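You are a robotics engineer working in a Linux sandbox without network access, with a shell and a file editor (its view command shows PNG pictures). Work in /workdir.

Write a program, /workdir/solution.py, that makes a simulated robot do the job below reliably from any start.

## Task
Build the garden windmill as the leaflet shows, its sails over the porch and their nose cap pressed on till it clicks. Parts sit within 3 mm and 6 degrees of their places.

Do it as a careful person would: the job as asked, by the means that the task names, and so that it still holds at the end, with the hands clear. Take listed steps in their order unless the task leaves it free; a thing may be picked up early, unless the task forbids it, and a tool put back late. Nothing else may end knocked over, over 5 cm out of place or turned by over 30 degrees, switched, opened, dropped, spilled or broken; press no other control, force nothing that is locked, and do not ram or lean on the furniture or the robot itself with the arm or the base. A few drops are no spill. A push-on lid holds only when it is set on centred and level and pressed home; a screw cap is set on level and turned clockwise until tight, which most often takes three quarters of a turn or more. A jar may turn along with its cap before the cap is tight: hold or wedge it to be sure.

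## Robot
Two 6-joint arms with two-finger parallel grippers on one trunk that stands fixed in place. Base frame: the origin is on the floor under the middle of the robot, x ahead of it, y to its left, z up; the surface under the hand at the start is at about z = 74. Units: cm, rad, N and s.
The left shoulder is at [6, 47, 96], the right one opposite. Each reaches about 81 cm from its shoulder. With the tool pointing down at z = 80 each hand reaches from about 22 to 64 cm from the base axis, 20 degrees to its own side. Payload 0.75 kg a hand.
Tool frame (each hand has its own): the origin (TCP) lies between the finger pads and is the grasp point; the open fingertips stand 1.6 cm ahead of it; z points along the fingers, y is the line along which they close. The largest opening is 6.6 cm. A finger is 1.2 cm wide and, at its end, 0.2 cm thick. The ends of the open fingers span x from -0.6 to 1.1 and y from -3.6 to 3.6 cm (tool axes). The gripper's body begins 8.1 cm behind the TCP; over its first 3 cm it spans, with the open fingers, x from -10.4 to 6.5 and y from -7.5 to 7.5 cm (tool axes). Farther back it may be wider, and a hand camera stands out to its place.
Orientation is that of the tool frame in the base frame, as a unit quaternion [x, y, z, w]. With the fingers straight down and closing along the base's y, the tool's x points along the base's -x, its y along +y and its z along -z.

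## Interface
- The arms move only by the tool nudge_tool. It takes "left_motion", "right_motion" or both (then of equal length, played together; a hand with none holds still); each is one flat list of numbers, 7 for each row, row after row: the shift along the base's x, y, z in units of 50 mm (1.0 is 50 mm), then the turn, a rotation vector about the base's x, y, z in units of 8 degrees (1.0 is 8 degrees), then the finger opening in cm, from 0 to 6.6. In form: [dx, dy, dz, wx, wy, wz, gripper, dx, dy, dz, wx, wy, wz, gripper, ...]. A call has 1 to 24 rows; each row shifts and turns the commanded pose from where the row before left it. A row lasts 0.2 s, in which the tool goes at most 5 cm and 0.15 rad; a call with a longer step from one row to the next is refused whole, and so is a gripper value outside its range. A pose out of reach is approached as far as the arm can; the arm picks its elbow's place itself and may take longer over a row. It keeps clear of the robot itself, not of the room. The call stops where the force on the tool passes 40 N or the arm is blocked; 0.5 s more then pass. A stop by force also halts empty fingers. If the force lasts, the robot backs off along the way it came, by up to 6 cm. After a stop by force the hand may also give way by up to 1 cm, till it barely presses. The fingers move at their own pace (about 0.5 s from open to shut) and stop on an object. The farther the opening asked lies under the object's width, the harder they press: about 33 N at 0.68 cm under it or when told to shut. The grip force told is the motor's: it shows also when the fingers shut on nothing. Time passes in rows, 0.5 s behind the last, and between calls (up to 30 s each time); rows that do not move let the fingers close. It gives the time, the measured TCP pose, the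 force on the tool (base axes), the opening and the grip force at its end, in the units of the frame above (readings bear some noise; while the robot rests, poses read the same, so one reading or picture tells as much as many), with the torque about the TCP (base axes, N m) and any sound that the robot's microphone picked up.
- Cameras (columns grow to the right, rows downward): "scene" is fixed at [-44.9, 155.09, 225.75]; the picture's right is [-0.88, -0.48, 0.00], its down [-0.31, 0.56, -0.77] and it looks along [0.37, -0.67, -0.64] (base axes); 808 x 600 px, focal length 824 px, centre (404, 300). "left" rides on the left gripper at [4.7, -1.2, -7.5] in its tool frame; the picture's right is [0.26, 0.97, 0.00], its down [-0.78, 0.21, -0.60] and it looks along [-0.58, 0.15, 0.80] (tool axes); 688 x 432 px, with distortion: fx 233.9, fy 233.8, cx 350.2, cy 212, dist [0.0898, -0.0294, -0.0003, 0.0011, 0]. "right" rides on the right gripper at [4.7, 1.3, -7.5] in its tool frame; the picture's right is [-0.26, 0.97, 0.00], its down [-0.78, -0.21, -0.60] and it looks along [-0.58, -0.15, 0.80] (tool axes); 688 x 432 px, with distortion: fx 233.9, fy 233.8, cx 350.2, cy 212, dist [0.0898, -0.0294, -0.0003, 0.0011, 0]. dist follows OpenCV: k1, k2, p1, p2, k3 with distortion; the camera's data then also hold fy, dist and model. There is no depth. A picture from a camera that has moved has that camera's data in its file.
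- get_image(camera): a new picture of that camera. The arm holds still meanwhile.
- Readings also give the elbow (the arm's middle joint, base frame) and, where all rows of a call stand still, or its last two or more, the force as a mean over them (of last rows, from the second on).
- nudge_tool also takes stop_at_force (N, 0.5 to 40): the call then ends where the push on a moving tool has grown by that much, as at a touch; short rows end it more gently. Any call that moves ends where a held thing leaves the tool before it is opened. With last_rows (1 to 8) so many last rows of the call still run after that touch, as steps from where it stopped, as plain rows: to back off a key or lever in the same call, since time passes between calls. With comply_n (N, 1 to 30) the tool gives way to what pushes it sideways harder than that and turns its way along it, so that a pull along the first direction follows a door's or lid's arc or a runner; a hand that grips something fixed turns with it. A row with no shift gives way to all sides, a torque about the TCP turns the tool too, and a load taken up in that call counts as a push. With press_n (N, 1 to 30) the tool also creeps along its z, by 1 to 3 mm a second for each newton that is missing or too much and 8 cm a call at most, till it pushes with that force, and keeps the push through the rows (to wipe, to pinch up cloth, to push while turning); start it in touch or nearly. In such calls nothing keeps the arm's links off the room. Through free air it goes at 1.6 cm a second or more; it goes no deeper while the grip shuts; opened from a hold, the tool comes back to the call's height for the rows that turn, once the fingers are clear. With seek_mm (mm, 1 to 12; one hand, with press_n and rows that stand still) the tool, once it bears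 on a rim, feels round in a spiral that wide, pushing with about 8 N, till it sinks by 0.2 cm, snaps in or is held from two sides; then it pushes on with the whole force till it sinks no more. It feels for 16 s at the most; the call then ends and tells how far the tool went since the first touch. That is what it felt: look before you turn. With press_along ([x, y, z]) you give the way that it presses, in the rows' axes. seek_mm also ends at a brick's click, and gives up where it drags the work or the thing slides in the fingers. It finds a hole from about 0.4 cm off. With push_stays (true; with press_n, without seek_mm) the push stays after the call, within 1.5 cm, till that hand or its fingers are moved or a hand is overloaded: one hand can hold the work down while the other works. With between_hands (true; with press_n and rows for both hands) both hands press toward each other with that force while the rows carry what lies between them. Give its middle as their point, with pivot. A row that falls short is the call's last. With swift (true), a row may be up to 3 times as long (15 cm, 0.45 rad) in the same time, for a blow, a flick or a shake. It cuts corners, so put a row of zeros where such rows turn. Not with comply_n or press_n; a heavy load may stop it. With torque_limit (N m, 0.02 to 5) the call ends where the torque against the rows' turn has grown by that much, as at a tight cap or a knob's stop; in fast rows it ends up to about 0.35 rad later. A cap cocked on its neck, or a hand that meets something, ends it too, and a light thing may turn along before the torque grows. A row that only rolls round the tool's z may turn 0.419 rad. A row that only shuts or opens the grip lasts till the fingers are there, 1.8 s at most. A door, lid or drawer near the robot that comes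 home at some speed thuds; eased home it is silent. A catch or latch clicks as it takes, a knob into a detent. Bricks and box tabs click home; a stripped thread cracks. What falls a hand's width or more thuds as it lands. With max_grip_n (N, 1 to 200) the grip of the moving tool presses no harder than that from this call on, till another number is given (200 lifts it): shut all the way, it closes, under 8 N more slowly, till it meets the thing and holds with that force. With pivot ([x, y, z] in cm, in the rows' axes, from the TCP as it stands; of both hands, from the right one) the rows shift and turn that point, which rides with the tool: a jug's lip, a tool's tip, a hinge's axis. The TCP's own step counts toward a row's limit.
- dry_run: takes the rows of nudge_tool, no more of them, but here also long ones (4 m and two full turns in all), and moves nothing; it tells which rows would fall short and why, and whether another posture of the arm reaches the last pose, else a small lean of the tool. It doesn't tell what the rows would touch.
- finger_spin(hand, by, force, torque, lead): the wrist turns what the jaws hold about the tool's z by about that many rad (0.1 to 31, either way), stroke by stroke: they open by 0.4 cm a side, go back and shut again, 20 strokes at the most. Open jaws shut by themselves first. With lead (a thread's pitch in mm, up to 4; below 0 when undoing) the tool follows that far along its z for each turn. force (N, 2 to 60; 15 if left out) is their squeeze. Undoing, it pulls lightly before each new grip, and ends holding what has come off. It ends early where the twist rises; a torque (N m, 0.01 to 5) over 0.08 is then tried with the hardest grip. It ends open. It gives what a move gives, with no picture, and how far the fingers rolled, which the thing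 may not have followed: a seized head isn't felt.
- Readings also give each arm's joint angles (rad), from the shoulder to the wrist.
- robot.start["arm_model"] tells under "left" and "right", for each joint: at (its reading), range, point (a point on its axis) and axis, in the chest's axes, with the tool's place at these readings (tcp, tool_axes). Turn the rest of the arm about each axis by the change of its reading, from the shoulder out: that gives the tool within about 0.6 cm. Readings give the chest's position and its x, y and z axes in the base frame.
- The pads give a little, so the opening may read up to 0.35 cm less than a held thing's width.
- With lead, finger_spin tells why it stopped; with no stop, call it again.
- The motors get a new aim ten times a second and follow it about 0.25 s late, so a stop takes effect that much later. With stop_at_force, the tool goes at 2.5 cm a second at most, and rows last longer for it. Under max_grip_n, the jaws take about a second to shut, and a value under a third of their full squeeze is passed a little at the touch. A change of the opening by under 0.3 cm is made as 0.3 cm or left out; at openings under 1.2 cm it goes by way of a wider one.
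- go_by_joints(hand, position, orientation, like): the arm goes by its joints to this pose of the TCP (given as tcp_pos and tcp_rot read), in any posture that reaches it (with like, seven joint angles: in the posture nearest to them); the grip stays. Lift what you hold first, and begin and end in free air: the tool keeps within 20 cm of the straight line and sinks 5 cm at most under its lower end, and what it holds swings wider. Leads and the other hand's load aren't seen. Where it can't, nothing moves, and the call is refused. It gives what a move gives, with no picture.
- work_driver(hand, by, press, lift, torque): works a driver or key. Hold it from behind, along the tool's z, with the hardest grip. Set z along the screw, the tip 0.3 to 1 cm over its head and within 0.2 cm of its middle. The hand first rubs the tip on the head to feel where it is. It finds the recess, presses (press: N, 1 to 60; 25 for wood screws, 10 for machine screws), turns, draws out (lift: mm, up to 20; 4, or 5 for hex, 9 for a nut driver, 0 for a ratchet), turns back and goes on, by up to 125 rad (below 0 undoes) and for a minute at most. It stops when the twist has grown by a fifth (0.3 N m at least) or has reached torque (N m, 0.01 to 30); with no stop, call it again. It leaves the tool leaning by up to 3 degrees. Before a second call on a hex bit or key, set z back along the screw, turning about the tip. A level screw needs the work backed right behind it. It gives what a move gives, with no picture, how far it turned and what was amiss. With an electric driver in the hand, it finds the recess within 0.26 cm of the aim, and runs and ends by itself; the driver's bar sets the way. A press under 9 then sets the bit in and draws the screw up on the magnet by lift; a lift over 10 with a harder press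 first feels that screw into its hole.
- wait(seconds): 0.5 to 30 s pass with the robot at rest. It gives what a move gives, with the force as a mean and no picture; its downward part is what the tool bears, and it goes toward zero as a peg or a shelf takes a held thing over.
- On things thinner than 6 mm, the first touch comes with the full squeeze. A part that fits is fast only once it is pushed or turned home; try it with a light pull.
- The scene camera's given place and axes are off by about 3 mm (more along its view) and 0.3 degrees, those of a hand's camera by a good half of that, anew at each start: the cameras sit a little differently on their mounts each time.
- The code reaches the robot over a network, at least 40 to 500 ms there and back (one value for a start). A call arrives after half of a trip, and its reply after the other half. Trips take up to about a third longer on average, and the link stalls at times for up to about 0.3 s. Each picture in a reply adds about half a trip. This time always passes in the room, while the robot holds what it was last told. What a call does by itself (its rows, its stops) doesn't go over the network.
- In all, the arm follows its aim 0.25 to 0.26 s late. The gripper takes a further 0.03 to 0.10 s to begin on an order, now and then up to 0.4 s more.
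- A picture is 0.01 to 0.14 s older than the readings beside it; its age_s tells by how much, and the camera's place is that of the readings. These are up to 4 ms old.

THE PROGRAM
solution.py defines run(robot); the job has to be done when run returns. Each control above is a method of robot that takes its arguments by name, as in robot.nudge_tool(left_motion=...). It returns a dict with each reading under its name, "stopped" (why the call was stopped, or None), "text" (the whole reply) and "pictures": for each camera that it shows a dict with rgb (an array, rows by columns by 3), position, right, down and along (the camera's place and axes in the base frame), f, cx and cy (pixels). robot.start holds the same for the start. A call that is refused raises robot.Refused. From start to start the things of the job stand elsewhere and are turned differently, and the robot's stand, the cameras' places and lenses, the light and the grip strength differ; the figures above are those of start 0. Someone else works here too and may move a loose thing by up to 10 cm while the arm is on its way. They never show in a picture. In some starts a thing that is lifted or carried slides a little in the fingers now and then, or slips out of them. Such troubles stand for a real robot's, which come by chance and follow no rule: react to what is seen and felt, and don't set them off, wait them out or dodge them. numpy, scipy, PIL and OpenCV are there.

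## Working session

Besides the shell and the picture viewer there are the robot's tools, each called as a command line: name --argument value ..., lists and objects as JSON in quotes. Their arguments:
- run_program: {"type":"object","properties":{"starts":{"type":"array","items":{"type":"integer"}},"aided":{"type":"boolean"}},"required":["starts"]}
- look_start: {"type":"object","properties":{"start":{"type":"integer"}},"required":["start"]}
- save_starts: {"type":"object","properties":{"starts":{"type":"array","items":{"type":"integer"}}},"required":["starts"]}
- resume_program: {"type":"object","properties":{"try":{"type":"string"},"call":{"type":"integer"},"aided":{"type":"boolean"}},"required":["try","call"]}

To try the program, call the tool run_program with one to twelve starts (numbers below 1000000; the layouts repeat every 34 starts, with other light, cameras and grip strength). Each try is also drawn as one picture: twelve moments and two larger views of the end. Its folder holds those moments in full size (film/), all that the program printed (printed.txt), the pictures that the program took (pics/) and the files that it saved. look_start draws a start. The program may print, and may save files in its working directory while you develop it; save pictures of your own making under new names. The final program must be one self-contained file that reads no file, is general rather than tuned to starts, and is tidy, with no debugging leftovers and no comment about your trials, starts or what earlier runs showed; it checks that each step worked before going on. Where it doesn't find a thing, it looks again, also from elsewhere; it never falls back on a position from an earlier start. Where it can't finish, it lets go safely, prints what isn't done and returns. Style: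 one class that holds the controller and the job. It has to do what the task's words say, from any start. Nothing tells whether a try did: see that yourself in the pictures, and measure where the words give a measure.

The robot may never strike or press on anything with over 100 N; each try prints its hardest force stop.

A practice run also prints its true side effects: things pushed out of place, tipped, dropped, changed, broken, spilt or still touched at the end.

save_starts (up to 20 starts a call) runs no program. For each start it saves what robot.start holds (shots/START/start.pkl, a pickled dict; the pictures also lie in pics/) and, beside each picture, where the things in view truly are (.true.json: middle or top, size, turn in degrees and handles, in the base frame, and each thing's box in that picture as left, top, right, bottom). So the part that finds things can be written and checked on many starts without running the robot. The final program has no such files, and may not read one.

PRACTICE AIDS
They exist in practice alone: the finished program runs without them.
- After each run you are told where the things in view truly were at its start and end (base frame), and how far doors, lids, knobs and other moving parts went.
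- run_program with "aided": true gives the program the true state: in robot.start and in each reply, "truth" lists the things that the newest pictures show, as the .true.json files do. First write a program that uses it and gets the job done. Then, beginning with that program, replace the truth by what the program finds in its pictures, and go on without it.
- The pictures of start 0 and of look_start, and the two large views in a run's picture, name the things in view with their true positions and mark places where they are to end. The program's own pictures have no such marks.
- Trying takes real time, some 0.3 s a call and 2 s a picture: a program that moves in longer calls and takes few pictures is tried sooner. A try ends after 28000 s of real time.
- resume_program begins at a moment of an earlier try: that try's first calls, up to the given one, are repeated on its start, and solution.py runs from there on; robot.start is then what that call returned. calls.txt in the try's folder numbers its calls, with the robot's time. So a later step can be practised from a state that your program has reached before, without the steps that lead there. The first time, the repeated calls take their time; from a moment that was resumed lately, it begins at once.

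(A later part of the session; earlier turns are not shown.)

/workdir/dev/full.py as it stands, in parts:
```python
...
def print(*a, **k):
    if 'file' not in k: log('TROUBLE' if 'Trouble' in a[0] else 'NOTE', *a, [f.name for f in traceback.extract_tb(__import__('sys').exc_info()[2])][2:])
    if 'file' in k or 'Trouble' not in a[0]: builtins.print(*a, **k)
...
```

run_program --starts '[297,298,299,300,301,302,303,304,305,306,307,308]'

```text
start 297: the program ran to its end; ended at 1364 s after 1116 calls; force stops 0; side effects: none; picture: runs/064_start297/film.png
truly, at the start (base frame, cm): windmill foot middle [43.3, -5.7, 77.6], turned -90.0 degrees; porch middle [60.4, -5.6, 75.9], turned 91.0 degrees; stage deck middle [53.7, 22.4, 75.6], turned -72.0 degrees; white railing middle [29.9, 16.4, 76.6], turned -87.0 degrees; white railing middle [30.2, 9.4, 76.6], turned -87.0 degrees; white railing middle [33.3, 16.6, 76.6], turned -87.0 degrees; white railing middle [33.6, 9.6, 76.6], turned -87.0 degrees; white railing middle [36.7, 16.7, 76.6], turned -87.0 degrees; white railing middle [37.0, 9.7, 76.6], turned -87.0 degrees; white railing middle [40.1, 16.9, 76.6], turned -87.0 degrees; white railing middle [40.4, 9.9, 76.6], turned -87.0 degrees; large thatched storey middle [56.6, 42.6, 76.9], turned 102.0 degrees; medium thatched storey middle [44.6, 40.5, 76.8], turned 3.0 degrees; small thatched storey middle [30.1, 28.9, 76.7], turned -141.0 degrees; green cap floor middle [59.6, -44.2, 75.3], turned 22.0 degrees; windshaft middle [50.3, -42.8, 80.0], turned -80.0 degrees
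truly, at the end (base frame, cm): windmill foot middle [38.9, -9.3, 77.6], turned 40.0 degrees; stage deck middle [38.9, -9.3, 81.4], turned -140.0 degrees; white railing middle [38.3, -17.0, 82.2], turned 175.0 degrees; white railing middle [33.1, -14.3, 82.2], turned 130.0 degrees; white railing middle [31.2, -8.6, 82.2], turned 86.0 degrees; white railing middle [34.0, -3.4, 82.2], turned -140.0 degrees; white railing middle [39.5, -1.6, 82.2], turned 175.0 degrees; white railing middle [44.8, -4.3, 82.2], turned -50.0 degrees; white railing middle [46.6, -10.0, 82.2], turned -95.0 degrees; white railing middle [43.9, -15.1, 82.2], turned -140.0 degrees; large thatched storey middle [38.9, -9.3, 84.5], turned 131.0 degrees; medium thatched storey middle [38.9, -9.2, 88.8], turned 41.0 degrees; small thatched storey middle [39.0, -9.2, 92.9], turned 130.0 degrees; green cap floor middle [38.9, -9.2, 95.5], turned 40.0 degrees; windshaft middle [40.5, -11.1, 96.8], turned 40.0 degrees; cap roof middle [38.9, -9.3, 98.0], turned 40.0 degrees
Trouble with the red: the red is not where it was.
The windmill is built and its nose cap has clicked.

start 298: the program ran to its end; ended at 1655 s after 1220 calls; force stops 0; side effects: none; picture: runs/064_start298/film.png
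truly, at the start (base frame, cm): windmill foot middle [55.1, 1.9, 77.6], turned -81.0 degrees; porch middle [38.5, -1.2, 75.9], turned -132.0 degrees; stage deck middle [57.5, 24.0, 75.6], turned 8.0 degrees; white railing middle [29.5, 17.9, 76.6], turned -65.0 degrees; white railing middle [32.4, 11.5, 76.6], turned -65.0 degrees; white railing middle [32.6, 19.3, 76.6], turned -65.0 degrees; white railing middle [35.5, 13.0, 76.6], turned -65.0 degrees; white railing middle [35.7, 20.7, 76.6], turned -65.0 degrees; white railing middle [38.6, 14.4, 76.6], turned -65.0 degrees; white railing middle [38.7, 22.1, 76.6], turned -65.0 degrees; white railing middle [41.7, 15.8, 76.6], turned -65.0 degrees; large thatched storey middle [55.8, 50.4, 76.9], turned -42.0 degrees; medium thatched storey middle [39.8, 35.7, 76.8], turned -71.0 degrees; small thatched storey middle [35.4, 51.0, 76.7], turned -146.0 degrees; green cap floor middle [40.1, -17.8, 75.3], turned 92.0 degrees; windshaft middle [42.5, -29.2, 80.0], turned -63.0 degrees
truly, at the end (base frame, cm): windmill foot middle [36.4, -0.9, 77.6], turned 21.0 degrees; stage deck middle [36.4, -0.9, 81.4], turned -71.0 degrees; white railing middle [33.1, -7.8, 82.2], turned 154.0 degrees; white railing middle [29.2, -3.4, 82.2], turned -71.0 degrees; white railing middle [29.5, 2.5, 82.2], turned 64.0 degrees; white railing middle [34.0, 6.4, 82.2], turned -161.0 degrees; white railing middle [39.8, 6.0, 82.2], turned -26.0 degrees; white railing middle [43.7, 1.6, 82.2], turned -70.0 degrees; white railing middle [43.3, -4.2, 82.2], turned 64.0 degrees; large thatched storey middle [36.5, -0.9, 84.5], turned -71.0 degrees; medium thatched storey middle [36.5, -0.9, 88.8], turned 110.0 degrees; small thatched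 storey middle [36.5, -0.9, 92.9], turned 21.0 degrees; green cap floor middle [36.5, -0.9, 95.5], turned 21.0 degrees; cap roof middle [36.5, -0.9, 98.0], turned 21.0 degrees; cream sail pair middle [38.3, -5.8, 96.8], turned -160.0 degrees; red sail pair middle [38.8, -6.9, 96.8], turned -66.0 degrees
Trouble with the red: the right hand has met something.
The windmill is built and its nose cap has clicked.

start 299: the program ran to its end; ended at 1362 s after 1136 calls; force stops 0; side effects: none; picture: runs/064_start299/film.png
truly, at the start (base frame, cm): windmill foot middle [55.1, -3.9, 77.6], turned 118.0 degrees; porch middle [41.7, -5.3, 75.9], turned 34.0 degrees; stage deck middle [57.3, 19.8, 75.6], turned -93.0 degrees; white railing middle [29.4, 19.0, 76.6], turned -77.0 degrees; white railing middle [31.0, 12.2, 76.6], turned -77.0 degrees; white railing middle [32.7, 19.8, 76.6], turned -77.0 degrees; white railing middle [34.3, 13.0, 76.6], turned -77.0 degrees; white railing middle [36.0, 20.6, 76.6], turned -77.0 degrees; white railing middle [37.6, 13.8, 76.6], turned -77.0 degrees; white railing middle [39.3, 21.4, 76.6], turned -77.0 degrees; white railing middle [40.9, 14.6, 76.6], turned -77.0 degrees; large thatched storey middle [68.5, 38.6, 76.9], turned 133.0 degrees; medium thatched storey middle [49.9, 41.9, 76.8], turned -29.0 degrees; small thatched storey middle [33.0, 34.6, 76.7], turned 26.0 degrees; green cap floor middle [35.5, -19.5, 75.3], turned -24.0 degrees; windshaft middle [40.7, -42.5, 80.0], turned -88.0 degrees
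truly, at the end (base frame, cm): windmill foot middle [35.9, -0.5, 77.6], turned 0.0 degrees; porch middle [35.9, -6.2, 77.3], turned 0.0 degrees; stage deck middle [35.9, -0.6, 81.4], turned -180.0 degrees; white railing middle [30.5, -6.0, 82.2], turned 136.0 degrees; white railing middle [28.2, -0.6, 82.2], turned -90.0 degrees; white railing middle [30.4, 4.8, 82.2], turned 46.0 degrees; white railing middle [35.8, 7.1, 82.2], turned -179.0 degrees; white railing middle [41.3, 4.9, 82.2], turned -44.0 degrees; white railing middle [43.6, -0.4, 82.2], turned 90.0 degrees; white railing middle [41.4, -6.0, 82.2], turned -135.0 degrees; white railing middle [35.9, -8.2, 82.2], turned 1.0 degrees; large thatched storey middle [35.9, -0.6, 84.5], turned -179.0 degrees; medium thatched storey middle [35.9, -0.6, 88.8], turned 1.0 degrees; small thatched storey middle [35.9, -0.6, 92.9], turned -179.0 degrees; green cap floor middle [35.9, -0.5, 95.5], turned 0.0 degrees; cap roof middle [36.0, -0.6, 98.0], turned 0.0 degrees
The windmill is built and its nose cap has clicked.

start 300: the program ran to its end; ended at 1314 s after 1015 calls; force stops 0; side effects: none; picture: runs/064_start300/film.png
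truly, at the start (base frame, cm): windmill foot middle [36.1, -10.9, 77.6], turned 1.0 degrees; porch middle [41.2, 0.7, 75.9], turned -57.0 degrees; stage deck middle [52.7, 9.7, 75.6], turned -88.0 degrees; white railing middle [26.5, 17.4, 76.6], turned -88.0 degrees; white railing middle [26.7, 10.4, 76.6], turned -88.0 degrees; white railing middle [29.9, 17.5, 76.6], turned -88.0 degrees; white railing middle [30.1, 10.5, 76.6], turned -88.0 degrees; white railing middle [33.3, 17.6, 76.6], turned -88.0 degrees; white railing middle [33.5, 10.6, 76.6], turned -88.0 degrees; white railing middle [36.7, 17.7, 76.6], turned -88.0 degrees; white railing middle [36.9, 10.7, 76.6], turned -88.0 degrees; large thatched storey middle [58.7, 26.8, 76.9], turned -157.0 degrees; medium thatched storey middle [42.7, 31.0, 76.8], turned -57.0 degrees; small thatched storey middle [29.7, 28.4, 76.7], turned -113.0 degrees; green cap floor middle [33.5, -24.2, 75.3], turned -88.0 degrees; windshaft middle [34.6, -45.7, 80.0], turned -107.0 degrees
truly, at the end (base frame, cm): windmill foot middle [33.0, -6.6, 77.6], turned 42.0 degrees; stage deck middle [33.0, -6.6, 81.4], turned -138.0 degrees; white railing middle [32.6, -14.3, 82.2], turned 178.0 degrees; white railing middle [27.2, -11.8, 82.2], turned 132.0 degrees; white railing middle [25.3, -6.2, 82.2], turned 88.0 degrees; white railing middle [27.7, -0.9, 82.2], turned 42.0 degrees; white railing middle [33.3, 1.1, 82.2], turned 177.0 degrees; white railing middle [38.6, -1.4, 82.2], turned -48.0 degrees; white railing middle [40.6, -6.9, 82.2], turned 87.0 degrees; white railing middle [38.1, -12.3, 82.2], turned 43.0 degrees; large thatched storey middle [33.0, -6.6, 84.5], turned -138.0 degrees; medium thatched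 storey middle [33.0, -6.6, 88.8], turned 42.0 degrees; small thatched storey middle [33.0, -6.6, 92.9], turned 132.0 degrees; green cap floor middle [33.0, -6.5, 95.5], turned 41.0 degrees; cap roof middle [33.0, -6.6, 98.0], turned 41.0 degrees; cream sail pair middle [36.5, -10.5, 96.8], turned 41.0 degrees
The windmill is built and its nose cap has clicked.

start 301: the program ran to its end; ended at 1822 s after 1143 calls; force stops 0; side effects: none; picture: runs/064_start301/film.png
truly, at the start (base frame, cm): windmill foot middle [54.4, -13.9, 77.6], turned -162.0 degrees; porch middle [31.1, -9.4, 75.9], turned 159.0 degrees; stage deck middle [60.1, 8.2, 75.6], turned -166.0 degrees; white railing middle [36.6, 11.6, 76.6], turned -101.0 degrees; white railing middle [35.2, 4.8, 76.6], turned -101.0 degrees; white railing middle [39.9, 11.0, 76.6], turned -101.0 degrees; white railing middle [38.6, 4.1, 76.6], turned -101.0 degrees; white railing middle [43.3, 10.3, 76.6], turned -101.0 degrees; white railing middle [41.9, 3.5, 76.6], turned -101.0 degrees; white railing middle [46.6, 9.7, 76.6], turned -101.0 degrees; white railing middle [45.2, 2.8, 76.6], turned -101.0 degrees; large thatched storey middle [68.3, 26.8, 76.9], turned 78.0 degrees; medium thatched storey middle [55.8, 25.7, 76.8], turned -158.0 degrees; small thatched storey middle [33.4, 25.7, 76.7], turned -104.0 degrees; green cap floor middle [38.2, -18.0, 75.3], turned -86.0 degrees; windshaft middle [37.9, -55.6, 80.0], turned -121.0 degrees
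truly, at the end (base frame, cm): windmill foot middle [36.5, -18.7, 77.6], turned -141.0 degrees; porch middle [32.9, -14.1, 77.3], turned -141.0 degrees; stage deck middle [36.5, -18.7, 81.4], turned -142.0 degrees; white railing middle [37.4, -11.0, 82.2], turned 173.0 degrees; white railing middle [42.6, -13.9, 82.2], turned -53.0 degrees; white railing middle [44.1, -19.6, 82.2], turned -97.0 degrees; white railing middle [41.2, -24.8, 82.2], turned 38.0 degrees; white railing middle [35.6, -26.3, 82.2], turned 173.0 degrees; white railing middle [30.5, -23.4, 82.2], turned 128.0 degrees; white railing middle [28.9, -17.7, 82.2], turned -97.0 degrees; white railing middle [31.8, -12.6, 82.2], turned 38.0 degrees; large thatched storey middle [36.5, -18.7, 84.5], turned 38.0 degrees; medium thatched storey middle [36.6, -18.7, 88.8], turned -142.0 degrees; small thatched storey middle [36.6, -18.7, 92.9], turned -52.0 degrees; green cap floor middle [36.6, -18.7, 95.5], turned -141.0 degrees; cap roof middle [36.5, -18.7, 98.0], turned -141.0 degrees
Trouble with the foot: the foot is not where it was.
Trouble with the deck: the foot is not where it was.
The windmill is built and its nose cap has clicked.

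start 302: the program ran to its end; ended at 1387 s after 1161 calls; force stops 0; side effects: none; picture: runs/064_start302/film.png
truly, at the start (base frame, cm): windmill foot middle [46.6, -9.2, 77.6], turned -103.0 degrees; porch middle [47.7, -24.6, 75.9], turned -41.0 degrees; stage deck middle [58.7, 11.6, 75.6], turned -109.0 degrees; white railing middle [35.0, 16.5, 76.6], turned -100.0 degrees; white railing middle [33.8, 9.6, 76.6], turned -100.0 degrees; white railing middle [38.4, 15.9, 76.6], turned -100.0 degrees; white railing middle [37.1, 9.0, 76.6], turned -100.0 degrees; white railing middle [41.7, 15.3, 76.6], turned -100.0 degrees; white railing middle [40.5, 8.4, 76.6], turned -100.0 degrees; white railing middle [45.1, 14.7, 76.6], turned -100.0 degrees; white railing middle [43.8, 7.8, 76.6], turned -100.0 degrees; large thatched storey middle [71.6, 31.3, 76.9], turned 83.0 degrees; medium thatched storey middle [45.8, 35.2, 76.8], turned 75.0 degrees; small thatched storey middle [39.3, 26.0, 76.7], turned -87.0 degrees; green cap floor middle [26.0, -12.4, 75.3], turned -102.0 degrees; windshaft middle [38.9, -55.4, 80.0], turned -105.0 degrees
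truly, at the end (base frame, cm): windmill foot middle [33.6, -7.4, 77.6], turned -2.0 degrees; stage deck middle [33.6, -7.4, 81.4], turned 178.0 degrees; white railing middle [33.3, -15.1, 82.2], turned 178.0 degrees; white railing middle [38.8, -13.1, 82.2], turned -137.0 degrees; white railing middle [41.3, -7.7, 82.2], turned -92.0 degrees; white railing middle [39.2, -2.1, 82.2], turned -48.0 degrees; white railing middle [33.9, 0.3, 82.2], turned -2.0 degrees; white railing middle [28.4, -1.8, 82.2], turned -137.0 degrees; white railing middle [25.9, -7.1, 82.2], turned -92.0 degrees; white railing middle [28.0, -12.7, 82.2], turned -47.0 degrees; large thatched storey middle [33.6, -7.4, 84.5], turned -2.0 degrees; medium thatched storey middle [33.7, -7.4, 88.8], turned -92.0 degrees; small thatched storey middle [33.6, -7.5, 92.9], turned 88.0 degrees; green cap floor middle [33.6, -7.4, 95.5], turned -2.0 degrees; cap roof middle [33.6, -7.4, 98.0], turned -2.0 degrees; cream sail pair middle [33.4, -12.7, 96.8], turned 178.0 degrees
The windmill is built and its nose cap has clicked.

start 303: the program ran to its end; ended at 1543 s after 1311 calls; force stops 0; side effects: none; picture: runs/064_start303/film.png
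truly, at the start (base frame, cm): windmill foot middle [52.1, -9.1, 77.6], turned -179.0 degrees; porch middle [38.9, -1.3, 75.9], turned -177.0 degrees; stage deck middle [58.2, 16.0, 75.6], turned 109.0 degrees; white railing middle [32.3, 20.0, 76.6], turned -80.0 degrees; white railing middle [33.6, 13.1, 76.6], turned -80.0 degrees; white railing middle [35.7, 20.6, 76.6], turned -80.0 degrees; white railing middle [36.9, 13.7, 76.6], turned -80.0 degrees; white railing middle [39.0, 21.2, 76.6], turned -80.0 degrees; white railing middle [40.2, 14.4, 76.6], turned -80.0 degrees; white railing middle [42.3, 21.8, 76.6], turned -80.0 degrees; white railing middle [43.6, 15.0, 76.6], turned -80.0 degrees; large thatched storey middle [61.3, 36.6, 76.9], turned -25.0 degrees; medium thatched storey middle [44.6, 39.9, 76.8], turned -39.0 degrees; small thatched storey middle [31.7, 36.6, 76.7], turned 41.0 degrees; green cap floor middle [31.0, -20.3, 75.3], turned -111.0 degrees; windshaft middle [34.3, -40.9, 80.0], turned -74.0 degrees
truly, at the end (base frame, cm): windmill foot middle [36.6, -0.9, 77.6], turned 0.0 degrees; stage deck middle [36.6, -0.9, 81.4], turned 89.0 degrees; white railing middle [36.5, -8.6, 82.2], turned -1.0 degrees; white railing middle [41.9, -6.4, 82.2], turned -136.0 degrees; white railing middle [44.3, -1.1, 82.2], turned 89.0 degrees; white railing middle [42.1, 4.5, 82.2], turned -46.0 degrees; white railing middle [36.7, 6.8, 82.2], turned 179.0 degrees; white railing middle [31.2, 4.6, 82.2], turned 44.0 degrees; white railing middle [28.9, -0.7, 82.2], turned -91.0 degrees; white railing middle [31.0, -6.2, 82.2], turned -46.0 degrees; large thatched storey middle [36.6, -0.9, 84.5], turned -91.0 degrees; medium thatched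 storey middle [36.6, -0.9, 88.8], turned 0.0 degrees; small thatched storey middle [36.6, -0.9, 92.9], turned 180.0 degrees; green cap floor middle [36.6, -0.9, 95.5], turned 0.0 degrees; cap roof middle [36.6, -0.9, 98.0], turned -1.0 degrees; cream sail pair middle [36.6, -6.1, 96.8], turned 180.0 degrees
Trouble with the foot: the move was cut short (stopped in row 8 (right hand): the held thing left the tool; the commanded pose is now the measured one).
Trouble with the large: the move was cut short (stopped in row 6 (left hand): the held thing left the tool; the commanded pose is now the measured one).
The windmill is built and its nose cap has clicked.

start 304: the program ran to its end; ended at 1954 s after 1198 calls; force stops 0; side effects: none; picture: runs/064_start304/film.png
truly, at the start (base frame, cm): windmill foot middle [50.9, 4.9, 77.6], turned 106.0 degrees; porch middle [36.0, -1.6, 75.9], turned -109.0 degrees; stage deck middle [50.1, 23.4, 75.6], turned -82.0 degrees; white railing middle [23.8, 24.8, 76.6], turned -82.0 degrees; white railing middle [24.8, 17.8, 76.6], turned -82.0 degrees; white railing middle [27.2, 25.2, 76.6], turned -82.0 degrees; white railing middle [28.2, 18.3, 76.6], turned -82.0 degrees; white railing middle [30.5, 25.7, 76.6], turned -82.0 degrees; white railing middle [31.5, 18.8, 76.6], turned -82.0 degrees; white railing middle [33.9, 26.2, 76.6], turned -82.0 degrees; white railing middle [34.9, 19.3, 76.6], turned -82.0 degrees; large thatched storey middle [48.4, 44.7, 76.9], turned 17.0 degrees; medium thatched storey middle [32.1, 49.2, 76.8], turned 2.0 degrees; small thatched storey middle [27.8, 34.3, 76.7], turned -90.0 degrees; green cap floor middle [35.7, -11.4, 75.3], turned -164.0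 degrees; windshaft middle [43.2, -41.1, 80.0], turned -106.0 degrees
truly, at the end (base frame, cm): windmill foot middle [33.6, 5.2, 77.6], turned 5.0 degrees; porch middle [34.1, -0.5, 77.3], turned 5.0 degrees; stage deck middle [33.6, 5.2, 81.4], turned 7.0 degrees; white railing middle [28.8, -0.9, 82.2], turned 142.0 degrees; white railing middle [25.9, 4.3, 82.2], turned -83.0 degrees; white railing middle [27.5, 9.9, 82.2], turned -128.0 degrees; white railing middle [32.6, 12.9, 82.2], turned 7.0 degrees; white railing middle [38.3, 11.3, 82.2], turned -38.0 degrees; white railing middle [41.2, 6.1, 82.2], turned 97.0 degrees; white railing middle [39.6, 0.4, 82.2], turned 52.0 degrees; white railing middle [34.5, -2.4, 82.2], turned -173.0 degrees; large thatched storey middle [33.6, 5.2, 84.5], turned -173.0 degrees; medium thatched storey middle [33.6, 5.2, 88.8], turned -173.0 degrees; small thatched storey middle [33.7, 5.2, 92.9], turned 97.0 degrees; green cap floor middle [33.6, 5.3, 95.5], turned 6.0 degrees; cap roof middle [33.7, 5.2, 98.0], turned 5.0 degrees
The windmill is built and its nose cap has clicked.

start 305: the program ran to its end; ended at 1490 s after 1242 calls; force stops 0; side effects: none; picture: runs/064_start305/film.png
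truly, at the start (base frame, cm): windmill foot middle [48.9, -1.4, 77.6], turned -71.0 degrees; porch middle [31.1, -1.9, 75.9], turned 40.0 degrees; stage deck middle [55.5, 20.1, 75.6], turned -171.0 degrees; white railing middle [23.5, 19.0, 76.6], turned -89.0 degrees; white railing middle [23.7, 12.0, 76.6], turned -89.0 degrees; white railing middle [26.9, 19.0, 76.6], turned -89.0 degrees; white railing middle [27.1, 12.0, 76.6], turned -89.0 degrees; white railing middle [30.3, 19.1, 76.6], turned -89.0 degrees; white railing middle [30.5, 12.1, 76.6], turned -89.0 degrees; white railing middle [33.7, 19.2, 76.6], turned -89.0 degrees; white railing middle [33.9, 12.2, 76.6], turned -89.0 degrees; large thatched storey middle [48.4, 40.4, 76.9], turned 39.0 degrees; medium thatched storey middle [36.2, 35.9, 76.8], turned -71.0 degrees; small thatched storey middle [25.0, 38.8, 76.7], turned 95.0 degrees; green cap floor middle [34.9, -20.0, 75.3], turned -169.0 degrees; windshaft middle [42.6, -43.7, 80.0], turned -48.0 degrees
truly, at the end (base frame, cm): windmill foot middle [44.7, 0.3, 77.6], turned -19.0 degrees; porch middle [42.8, -5.2, 77.3], turned -20.0 degrees; stage deck middle [44.7, 0.3, 81.4], turned 162.0 degrees; white railing middle [42.3, -7.0, 82.2], turned 162.0 degrees; white railing middle [48.2, -6.6, 82.2], turned -153.0 degrees; white railing middle [52.1, -2.1, 82.2], turned -108.0 degrees; white railing middle [51.6, 3.8, 82.2], turned 116.0 degrees; white railing middle [47.2, 7.6, 82.2], turned 162.0 degrees; white railing middle [41.3, 7.2, 82.2], turned -153.0 degrees; white railing middle [37.4, 2.7, 82.2], turned 72.0 degrees; white railing middle [37.8, -3.1, 82.2], turned -63.0 degrees; large thatched storey middle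 [44.8, 0.3, 84.5], turned 162.0 degrees; medium thatched storey middle [44.8, 0.3, 88.8], turned 161.0 degrees; small thatched storey middle [44.8, 0.2, 92.9], turned -109.0 degrees; green cap floor middle [44.8, 0.3, 95.5], turned -19.0 degrees; cap roof middle [44.7, 0.3, 98.0], turned -19.0 degrees
The windmill is built and its nose cap has clicked.

start 306: the program ran to its end; ended at 1348 s after 1151 calls; force stops 0; side effects: none; picture: runs/064_start306/film.png
truly, at the start (base frame, cm): windmill foot middle [47.8, -4.8, 77.6], turned -94.0 degrees; porch middle [58.6, 7.4, 75.9], turned -173.0 degrees; stage deck middle [51.1, 18.5, 75.6], turned -86.0 degrees; white railing middle [28.9, 18.7, 76.6], turned -89.0 degrees; white railing middle [29.1, 11.7, 76.6], turned -89.0 degrees; white railing middle [32.3, 18.8, 76.6], turned -89.0 degrees; white railing middle [32.5, 11.8, 76.6], turned -89.0 degrees; white railing middle [35.7, 18.9, 76.6], turned -89.0 degrees; white railing middle [35.9, 11.9, 76.6], turned -89.0 degrees; white railing middle [39.1, 19.0, 76.6], turned -89.0 degrees; white railing middle [39.3, 12.0, 76.6], turned -89.0 degrees; large thatched storey middle [59.3, 39.0, 76.9], turned -27.0 degrees; medium thatched storey middle [46.0, 34.9, 76.8], turned 79.0 degrees; small thatched storey middle [30.8, 38.8, 76.7], turned -144.0 degrees; green cap floor middle [30.9, -6.6, 75.3], turned 108.0 degrees; windshaft middle [37.3, -43.5, 80.0], turned -79.0 degrees
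truly, at the end (base frame, cm): windmill foot middle [33.5, -4.2, 77.6], turned 0.0 degrees; stage deck middle [33.5, -4.1, 81.4], turned 179.0 degrees; white railing middle [28.0, -9.5, 82.2], turned 134.0 degrees; white railing middle [25.8, -4.0, 82.2], turned -91.0 degrees; white railing middle [28.1, 1.4, 82.2], turned 44.0 degrees; white railing middle [33.6, 3.6, 82.2], turned 179.0 degrees; white railing middle [39.0, 1.2, 82.2], turned 135.0 degrees; white railing middle [41.2, -4.2, 82.2], turned 89.0 degrees; white railing middle [38.8, -9.6, 82.2], turned 44.0 degrees; white railing middle [33.4, -11.8, 82.2], turned 179.0 degrees; large thatched storey middle [33.5, -4.1, 84.5], turned -91.0 degrees; medium thatched storey middle [33.6, -4.2, 88.8], turned -91.0 degrees; small thatched storey middle [33.6, -4.2, 92.9], turned -1.0 degrees; green cap floor middle [33.6, -4.1, 95.5], turned -1.0 degrees; cap roof middle [33.6, -4.0, 98.0], turned -1.0 degrees; cream sail pair middle [33.5, -9.3, 96.8], turned 179.0 degrees
The windmill is built and its nose cap has clicked.

start 307: the program ran to its end; ended at 1493 s after 1153 calls; force stops 0; side effects: none; picture: runs/064_start307/film.png
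truly, at the start (base frame, cm): windmill foot middle [55.8, 0.1, 77.6], turned 19.0 degrees; porch middle [30.0, 15.6, 75.9], turned -60.0 degrees; stage deck middle [51.9, 18.2, 75.6], turned -78.0 degrees; white railing middle [27.3, 7.6, 76.6], turned -74.0 degrees; white railing middle [29.2, 0.9, 76.6], turned -74.0 degrees; white railing middle [30.5, 8.5, 76.6], turned -74.0 degrees; white railing middle [32.5, 1.8, 76.6], turned -74.0 degrees; white railing middle [33.8, 9.5, 76.6], turned -74.0 degrees; white railing middle [35.7, 2.8, 76.6], turned -74.0 degrees; white railing middle [37.1, 10.4, 76.6], turned -74.0 degrees; white railing middle [39.0, 3.7, 76.6], turned -74.0 degrees; large thatched storey middle [65.1, 34.3, 76.9], turned -14.0 degrees; medium thatched storey middle [36.1, 39.5, 76.8], turned -1.0 degrees; small thatched storey middle [24.9, 34.8, 76.7], turned 41.0 degrees; green cap floor middle [37.3, -17.3, 75.3], turned 94.0 degrees; windshaft middle [46.5, -43.3, 80.0], turned -86.0 degrees
truly, at the end (base frame, cm): windmill foot middle [42.3, -13.1, 77.6], turned -121.0 degrees; porch middle [37.4, -10.2, 77.3], turned -121.0 degrees; stage deck middle [42.3, -13.1, 81.4], turned -32.0 degrees; white railing middle [35.8, -9.0, 82.2], turned 58.0 degrees; white railing middle [34.8, -14.8, 82.2], turned 103.0 degrees; white railing middle [38.2, -19.6, 82.2], turned -32.0 degrees; white railing middle [44.0, -20.6, 82.2], turned 13.0 degrees; white railing middle [48.8, -17.2, 82.2], turned -122.0 degrees; white railing middle [49.8, -11.4, 82.2], turned -77.0 degrees; white railing middle [46.4, -6.5, 82.2], turned 148.0 degrees; white railing middle [40.5, -5.6, 82.2], turned -167.0 degrees; large thatched storey middle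 [42.3, -13.1, 84.5], turned -31.0 degrees; medium thatched storey middle [42.3, -13.1, 88.8], turned -121.0 degrees; small thatched storey middle [42.3, -13.1, 92.9], turned 150.0 degrees; green cap floor middle [42.5, -13.2, 95.5], turned -120.0 degrees; cap roof middle [42.4, -13.1, 98.0], turned -120.0 degrees
The windmill is built and its nose cap has clicked.

start 308: the program ran to its end; ended at 1842 s after 1291 calls; force stops 0; side effects: none; picture: runs/064_start308/film.png
truly, at the start (base frame, cm): windmill foot middle [53.0, 3.9, 77.6], turned -81.0 degrees; porch middle [40.9, -3.8, 75.9], turned 76.0 degrees; stage deck middle [51.9, 24.1, 75.6], turned -89.0 degrees; white railing middle [24.6, 16.9, 76.6], turned -66.0 degrees; white railing middle [27.4, 10.5, 76.6], turned -66.0 degrees; white railing middle [27.7, 18.3, 76.6], turned -66.0 degrees; white railing middle [30.5, 11.9, 76.6], turned -66.0 degrees; white railing middle [30.8, 19.7, 76.6], turned -66.0 degrees; white railing middle [33.6, 13.3, 76.6], turned -66.0 degrees; white railing middle [33.9, 21.0, 76.6], turned -66.0 degrees; white railing middle [36.7, 14.7, 76.6], turned -66.0 degrees; large thatched storey middle [55.6, 42.6, 76.9], turned 83.0 degrees; medium thatched storey middle [35.0, 46.6, 76.8], turned 22.0 degrees; small thatched storey middle [24.9, 40.5, 76.7], turned 53.0 degrees; green cap floor middle [33.1, -6.9, 75.3], turned -77.0 degrees; windshaft middle [48.6, -36.7, 80.0], turned -74.0 degrees
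truly, at the end (base frame, cm): windmill foot middle [38.2, -4.1, 77.6], turned 19.0 degrees; stage deck middle [38.2, -4.1, 81.4], turned -71.0 degrees; white railing middle [34.7, -11.0, 82.2], turned 154.0 degrees; white railing middle [30.9, -6.5, 82.2], turned -71.0 degrees; white railing middle [31.2, -0.6, 82.2], turned 64.0 degrees; white railing middle [35.7, 3.3, 82.2], turned -161.0 degrees; white railing middle [41.6, 2.8, 82.2], turned 154.0 degrees; white railing middle [45.5, -1.6, 82.2], turned 109.0 degrees; white railing middle [45.1, -7.5, 82.2], turned 64.0 degrees; white railing middle [40.6, -11.3, 82.2], turned 19.0 degrees; large thatched storey middle [38.2, -4.0, 84.5], turned 109.0 degrees; medium thatched storey middle [38.2, -4.0, 88.8], turned -162.0 degrees; small thatched storey middle [38.2, -4.1, 92.9], turned 108.0 degrees; green cap floor middle [38.2, -4.0, 95.5], turned 18.0 degrees; cap roof middle [38.2, -4.0, 98.0], turned 18.0 degrees; cream sail pair middle [39.9, -9.0, 96.8], turned 18.0 degrees
Trouble with the large: the large is not where it was.
Trouble with the medium: the move was cut short (stopped in row 6 (left hand): the held thing left the tool; the commanded pose is now the measured one).
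Trouble with the red: the move was cut short (stopped in row 10 (right hand): the held thing left the tool; the commanded pose is now the measured one).
Trouble with the red: the move was cut short (stopped in row 13 (right hand): the held thing left the tool; the commanded pose is now the measured one).
Trouble with the red: the red does not sit right.
The windmill is built and its nose cap has clicked.
```

```bash
cd /workdir && cmp solution.py tmp/final064.py && echo same && wc solution.py && cat dev/ends.py && python dev/ends.py 064 && ls runs | tail -15
```

```text
same
  2555  16811 140367 solution.py
"""ends.py RUN : for each start, the last picture of each hand camera that shows the mill (works without the harness)"""
import sys,glob,cv2,json,numpy as np,re
ims=[]
for d in sorted(glob.glob('/workdir/runs/%s_start*'%sys.argv[1]),key=lambda d:int(d.split('start')[1])):
    if len(sys.argv)>2 and d.split('start')[1] not in sys.argv[2:]: continue
    for h in ('left','right'):
        fs=sorted(glob.glob(d+'/pics/*_%s.png'%h),key=lambda f:int(re.findall(r'(\d+)_\w+.png',f)[0]))
        f=fs[-1]; j=json.load(open(f[:-3]+'json')); im=cv2.imread(f)
        a=np.degrees(np.arctan2(j['right'][2],-(j['down'][2]*.94+j['along'][2]*.34)))
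        M=cv2.getRotationMatrix2D((350,127),a,0.8); M[:,2]+=np.array([108,150])-(350,127)
        im=cv2.warpAffine(im,M,(216,230),flags=cv2.INTER_AREA); cv2.putText(im,d.split('start')[1],(3,16),0,.6,(0,255,0),2); ims.append(im)
while len(ims)%6: ims.append(ims[0]*0)
cv2.imwrite('/workdir/tmp/a.png',np.vstack([np.hstack(ims[i:i+6]) for i in range(0,len(ims),6)]))
mock_start26
mock_start27
mock_start28
mock_start29
mock_start3
mock_start30
mock_start31
mock_start32
mock_start33
mock_start4
mock_start5
mock_start6
mock_start7
mock_start8
mock_start9
```

View /workdir/tmp/a.png

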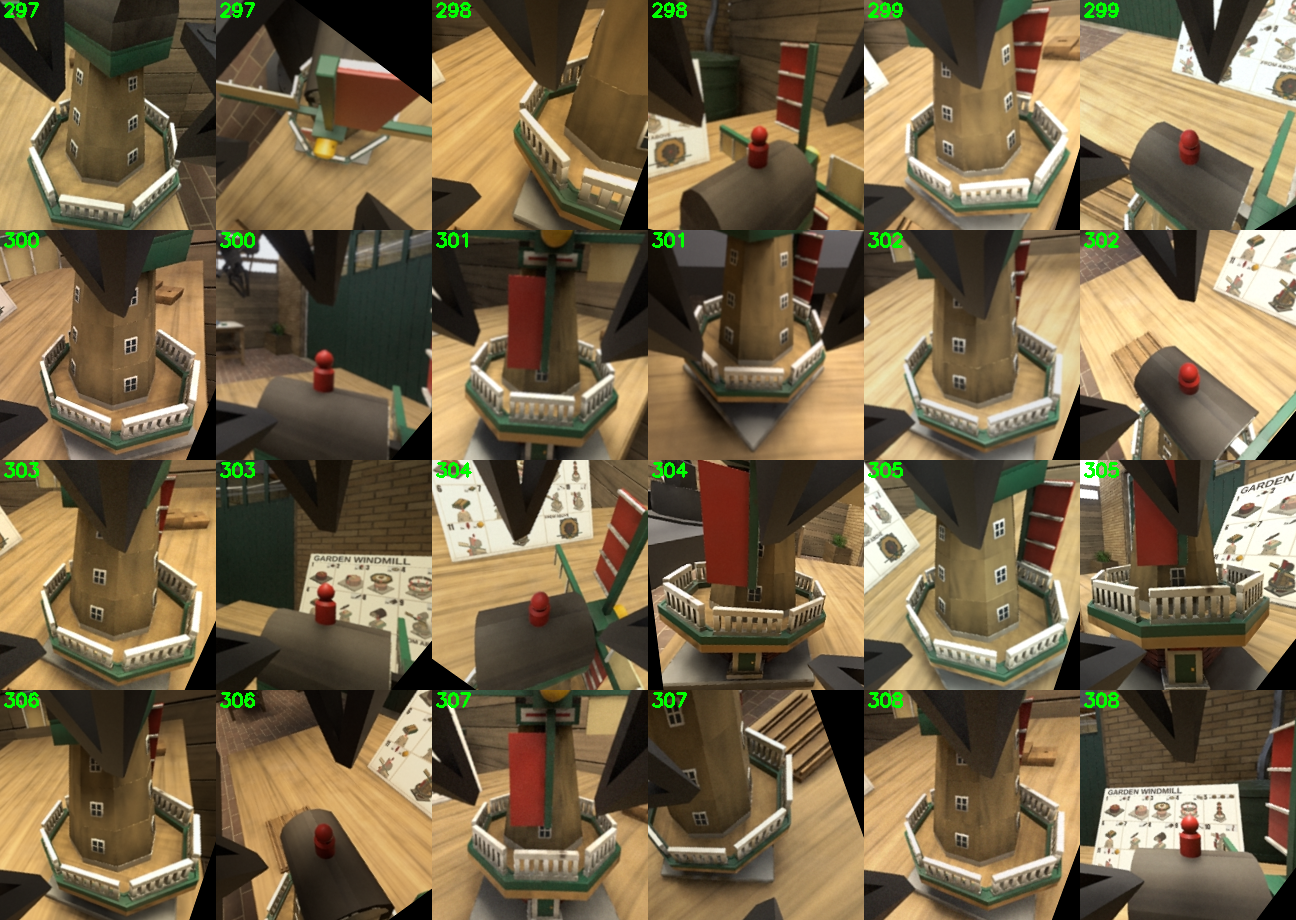

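```bash
cd /workdir && for d in runs/064_start*; do echo "== $d"; cat $d/printed.txt | head -30; done; ls runs/064_start297 runs/064_start297/film
```

```text
== runs/064_start297
Trouble with the red: the red is not where it was.
The windmill is built and its nose cap has clicked.
== runs/064_start298
Trouble with the red: the right hand has met something.
The windmill is built and its nose cap has clicked.
== runs/064_start299
The windmill is built and its nose cap has clicked.
== runs/064_start300
The windmill is built and its nose cap has clicked.
== runs/064_start301
Trouble with the foot: the foot is not where it was.
Trouble with the deck: the foot is not where it was.
The windmill is built and its nose cap has clicked.
== runs/064_start302
The windmill is built and its nose cap has clicked.
== runs/064_start303
Trouble with the foot: the move was cut short (stopped in row 8 (right hand): the held thing left the tool; the commanded pose is now the measured one).
Trouble with the large: the move was cut short (stopped in row 6 (left hand): the held thing left the tool; the commanded pose is now the measured one).
The windmill is built and its nose cap has clicked.
== runs/064_start304
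The windmill is built and its nose cap has clicked.
== runs/064_start305
The windmill is built and its nose cap has clicked.
== runs/064_start306
The windmill is built and its nose cap has clicked.
== runs/064_start307
The windmill is built and its nose cap has clicked.
== runs/064_start308
Trouble with the large: the large is not where it was.
Trouble with the medium: the move was cut short (stopped in row 6 (left hand): the held thing left the tool; the commanded pose is now the measured one).
Trouble with the red: the move was cut short (stopped in row 10 (right hand): the held thing left the tool; the commanded pose is now the measured one).
Trouble with the red: the move was cut short (stopped in row 13 (right hand): the held thing left the tool; the commanded pose is now the measured one).
Trouble with the red: the red does not sit right.
The windmill is built and its nose cap has clicked.
runs/064_start297:
calls.txt
film
film.png
pics
printed.txt
solution.py

runs/064_start297/film:
00_0s.png
01_62s.png
02_94s.png
03_146s.png
04_239s.png
05_337s.png
06_468s.png
07_641s.png
08_833s.png
09_1034s.png
10_1215s.png
11_1364s.png
```

```bash
cd /workdir && python -c "
import cv2,glob
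for d in sorted(glob.glob('runs/064_start*')):
    im=cv2.imread(d+'/film.png'); f=sorted(glob.glob(d+'/film/*.png'))[-1]; print(d,im.shape,f,cv2.imread(f).shape)
"
```

```text
runs/064_start297 (1000, 1280, 3) runs/064_start297/film/11_1364s.png (400, 640, 3)
runs/064_start298 (1000, 1280, 3) runs/064_start298/film/11_1655s.png (400, 640, 3)
runs/064_start299 (1000, 1280, 3) runs/064_start299/film/11_1362s.png (400, 640, 3)
runs/064_start300 (1000, 1280, 3) runs/064_start300/film/11_1314s.png (400, 640, 3)
runs/064_start301 (1000, 1280, 3) runs/064_start301/film/11_1822s.png (400, 640, 3)
runs/064_start302 (1000, 1280, 3) runs/064_start302/film/11_1387s.png (400, 640, 3)
runs/064_start303 (1000, 1280, 3) runs/064_start303/film/11_1543s.png (400, 640, 3)
runs/064_start304 (1000, 1280, 3) runs/064_start304/film/11_1954s.png (400, 640, 3)
runs/064_start305 (1000, 1280, 3) runs/064_start305/film/11_1490s.png (400, 640, 3)
runs/064_start306 (1000, 1280, 3) runs/064_start306/film/11_1348s.png (400, 640, 3)
runs/064_start307 (1000, 1280, 3) runs/064_start307/film/11_1493s.png (400, 640, 3)
runs/064_start308 (1000, 1280, 3) runs/064_start308/film/11_1842s.png (400, 640, 3)
```

View /workdir/runs/064_start297/film.png

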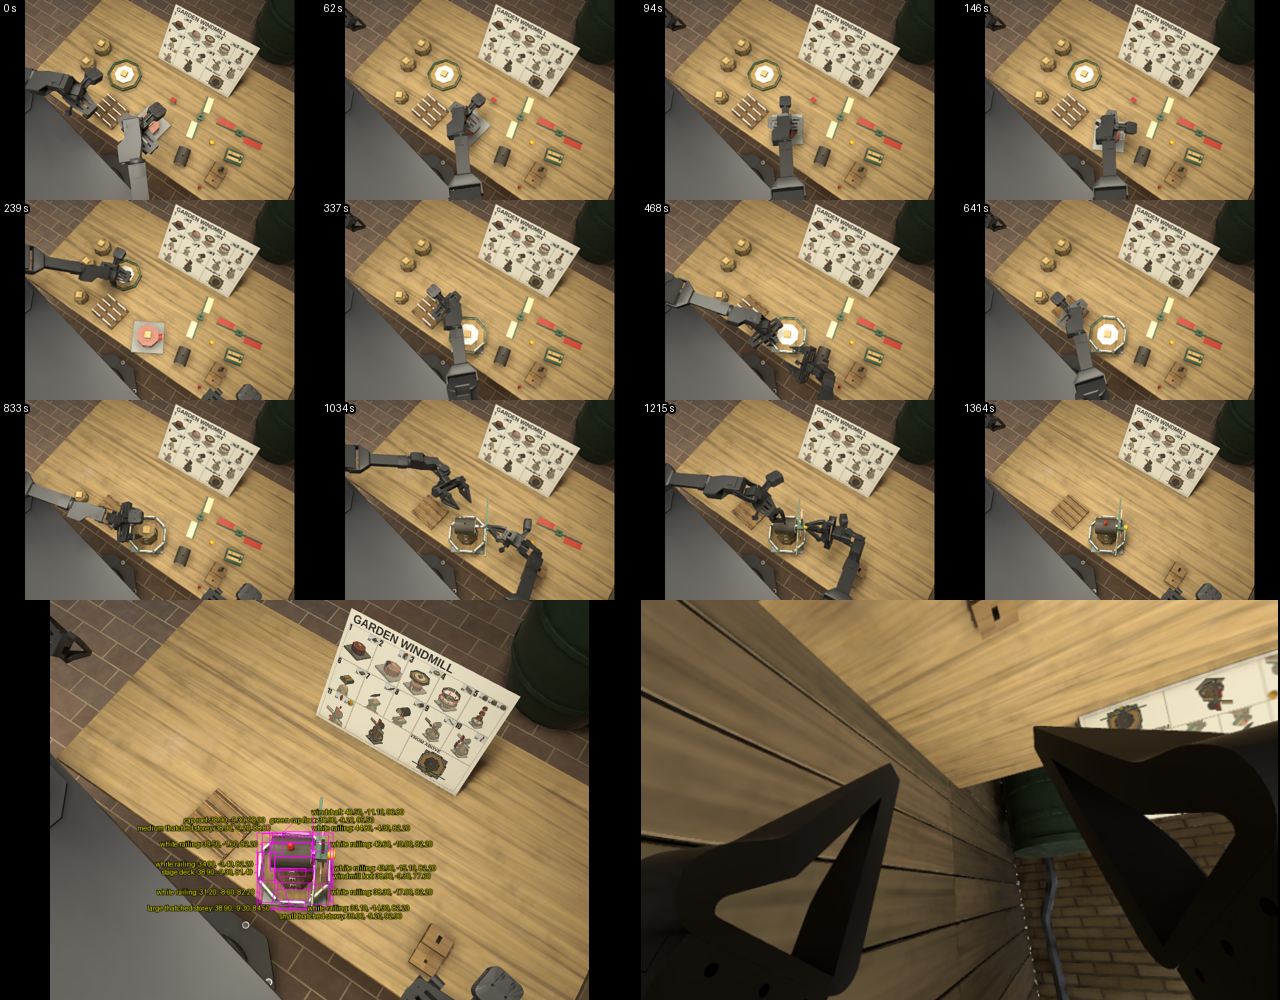

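```bash
cd /workdir && cat > dev/lastframes.py <<'E'
"""lastframes.py RUN : the table in each try's last film frame"""
import sys,glob,cv2,numpy as np
ims=[]
for d in sorted(glob.glob('/workdir/runs/%s_start*'%sys.argv[1]),key=lambda d:int(d.split('start')[1])):
    im=cv2.imread(sorted(glob.glob(d+'/film/*.png'))[-1])
    im=im[110:390,130:450]
    im=cv2.resize(im,None,fx=1.35,fy=1.35,interpolation=cv2.INTER_CUBIC)
    cv2.putText(im,d.split('start')[1],(3,18),0,.7,(0,255,0),2); ims.append(im)
while len(ims)%4: ims.append(ims[0]*0)
cv2.imwrite('/workdir/tmp/a.png',np.vstack([np.hstack(ims[i:i+4]) for i in range(0,len(ims),4)]))
E
python dev/lastframes.py 064
```

```text
(no output)
```

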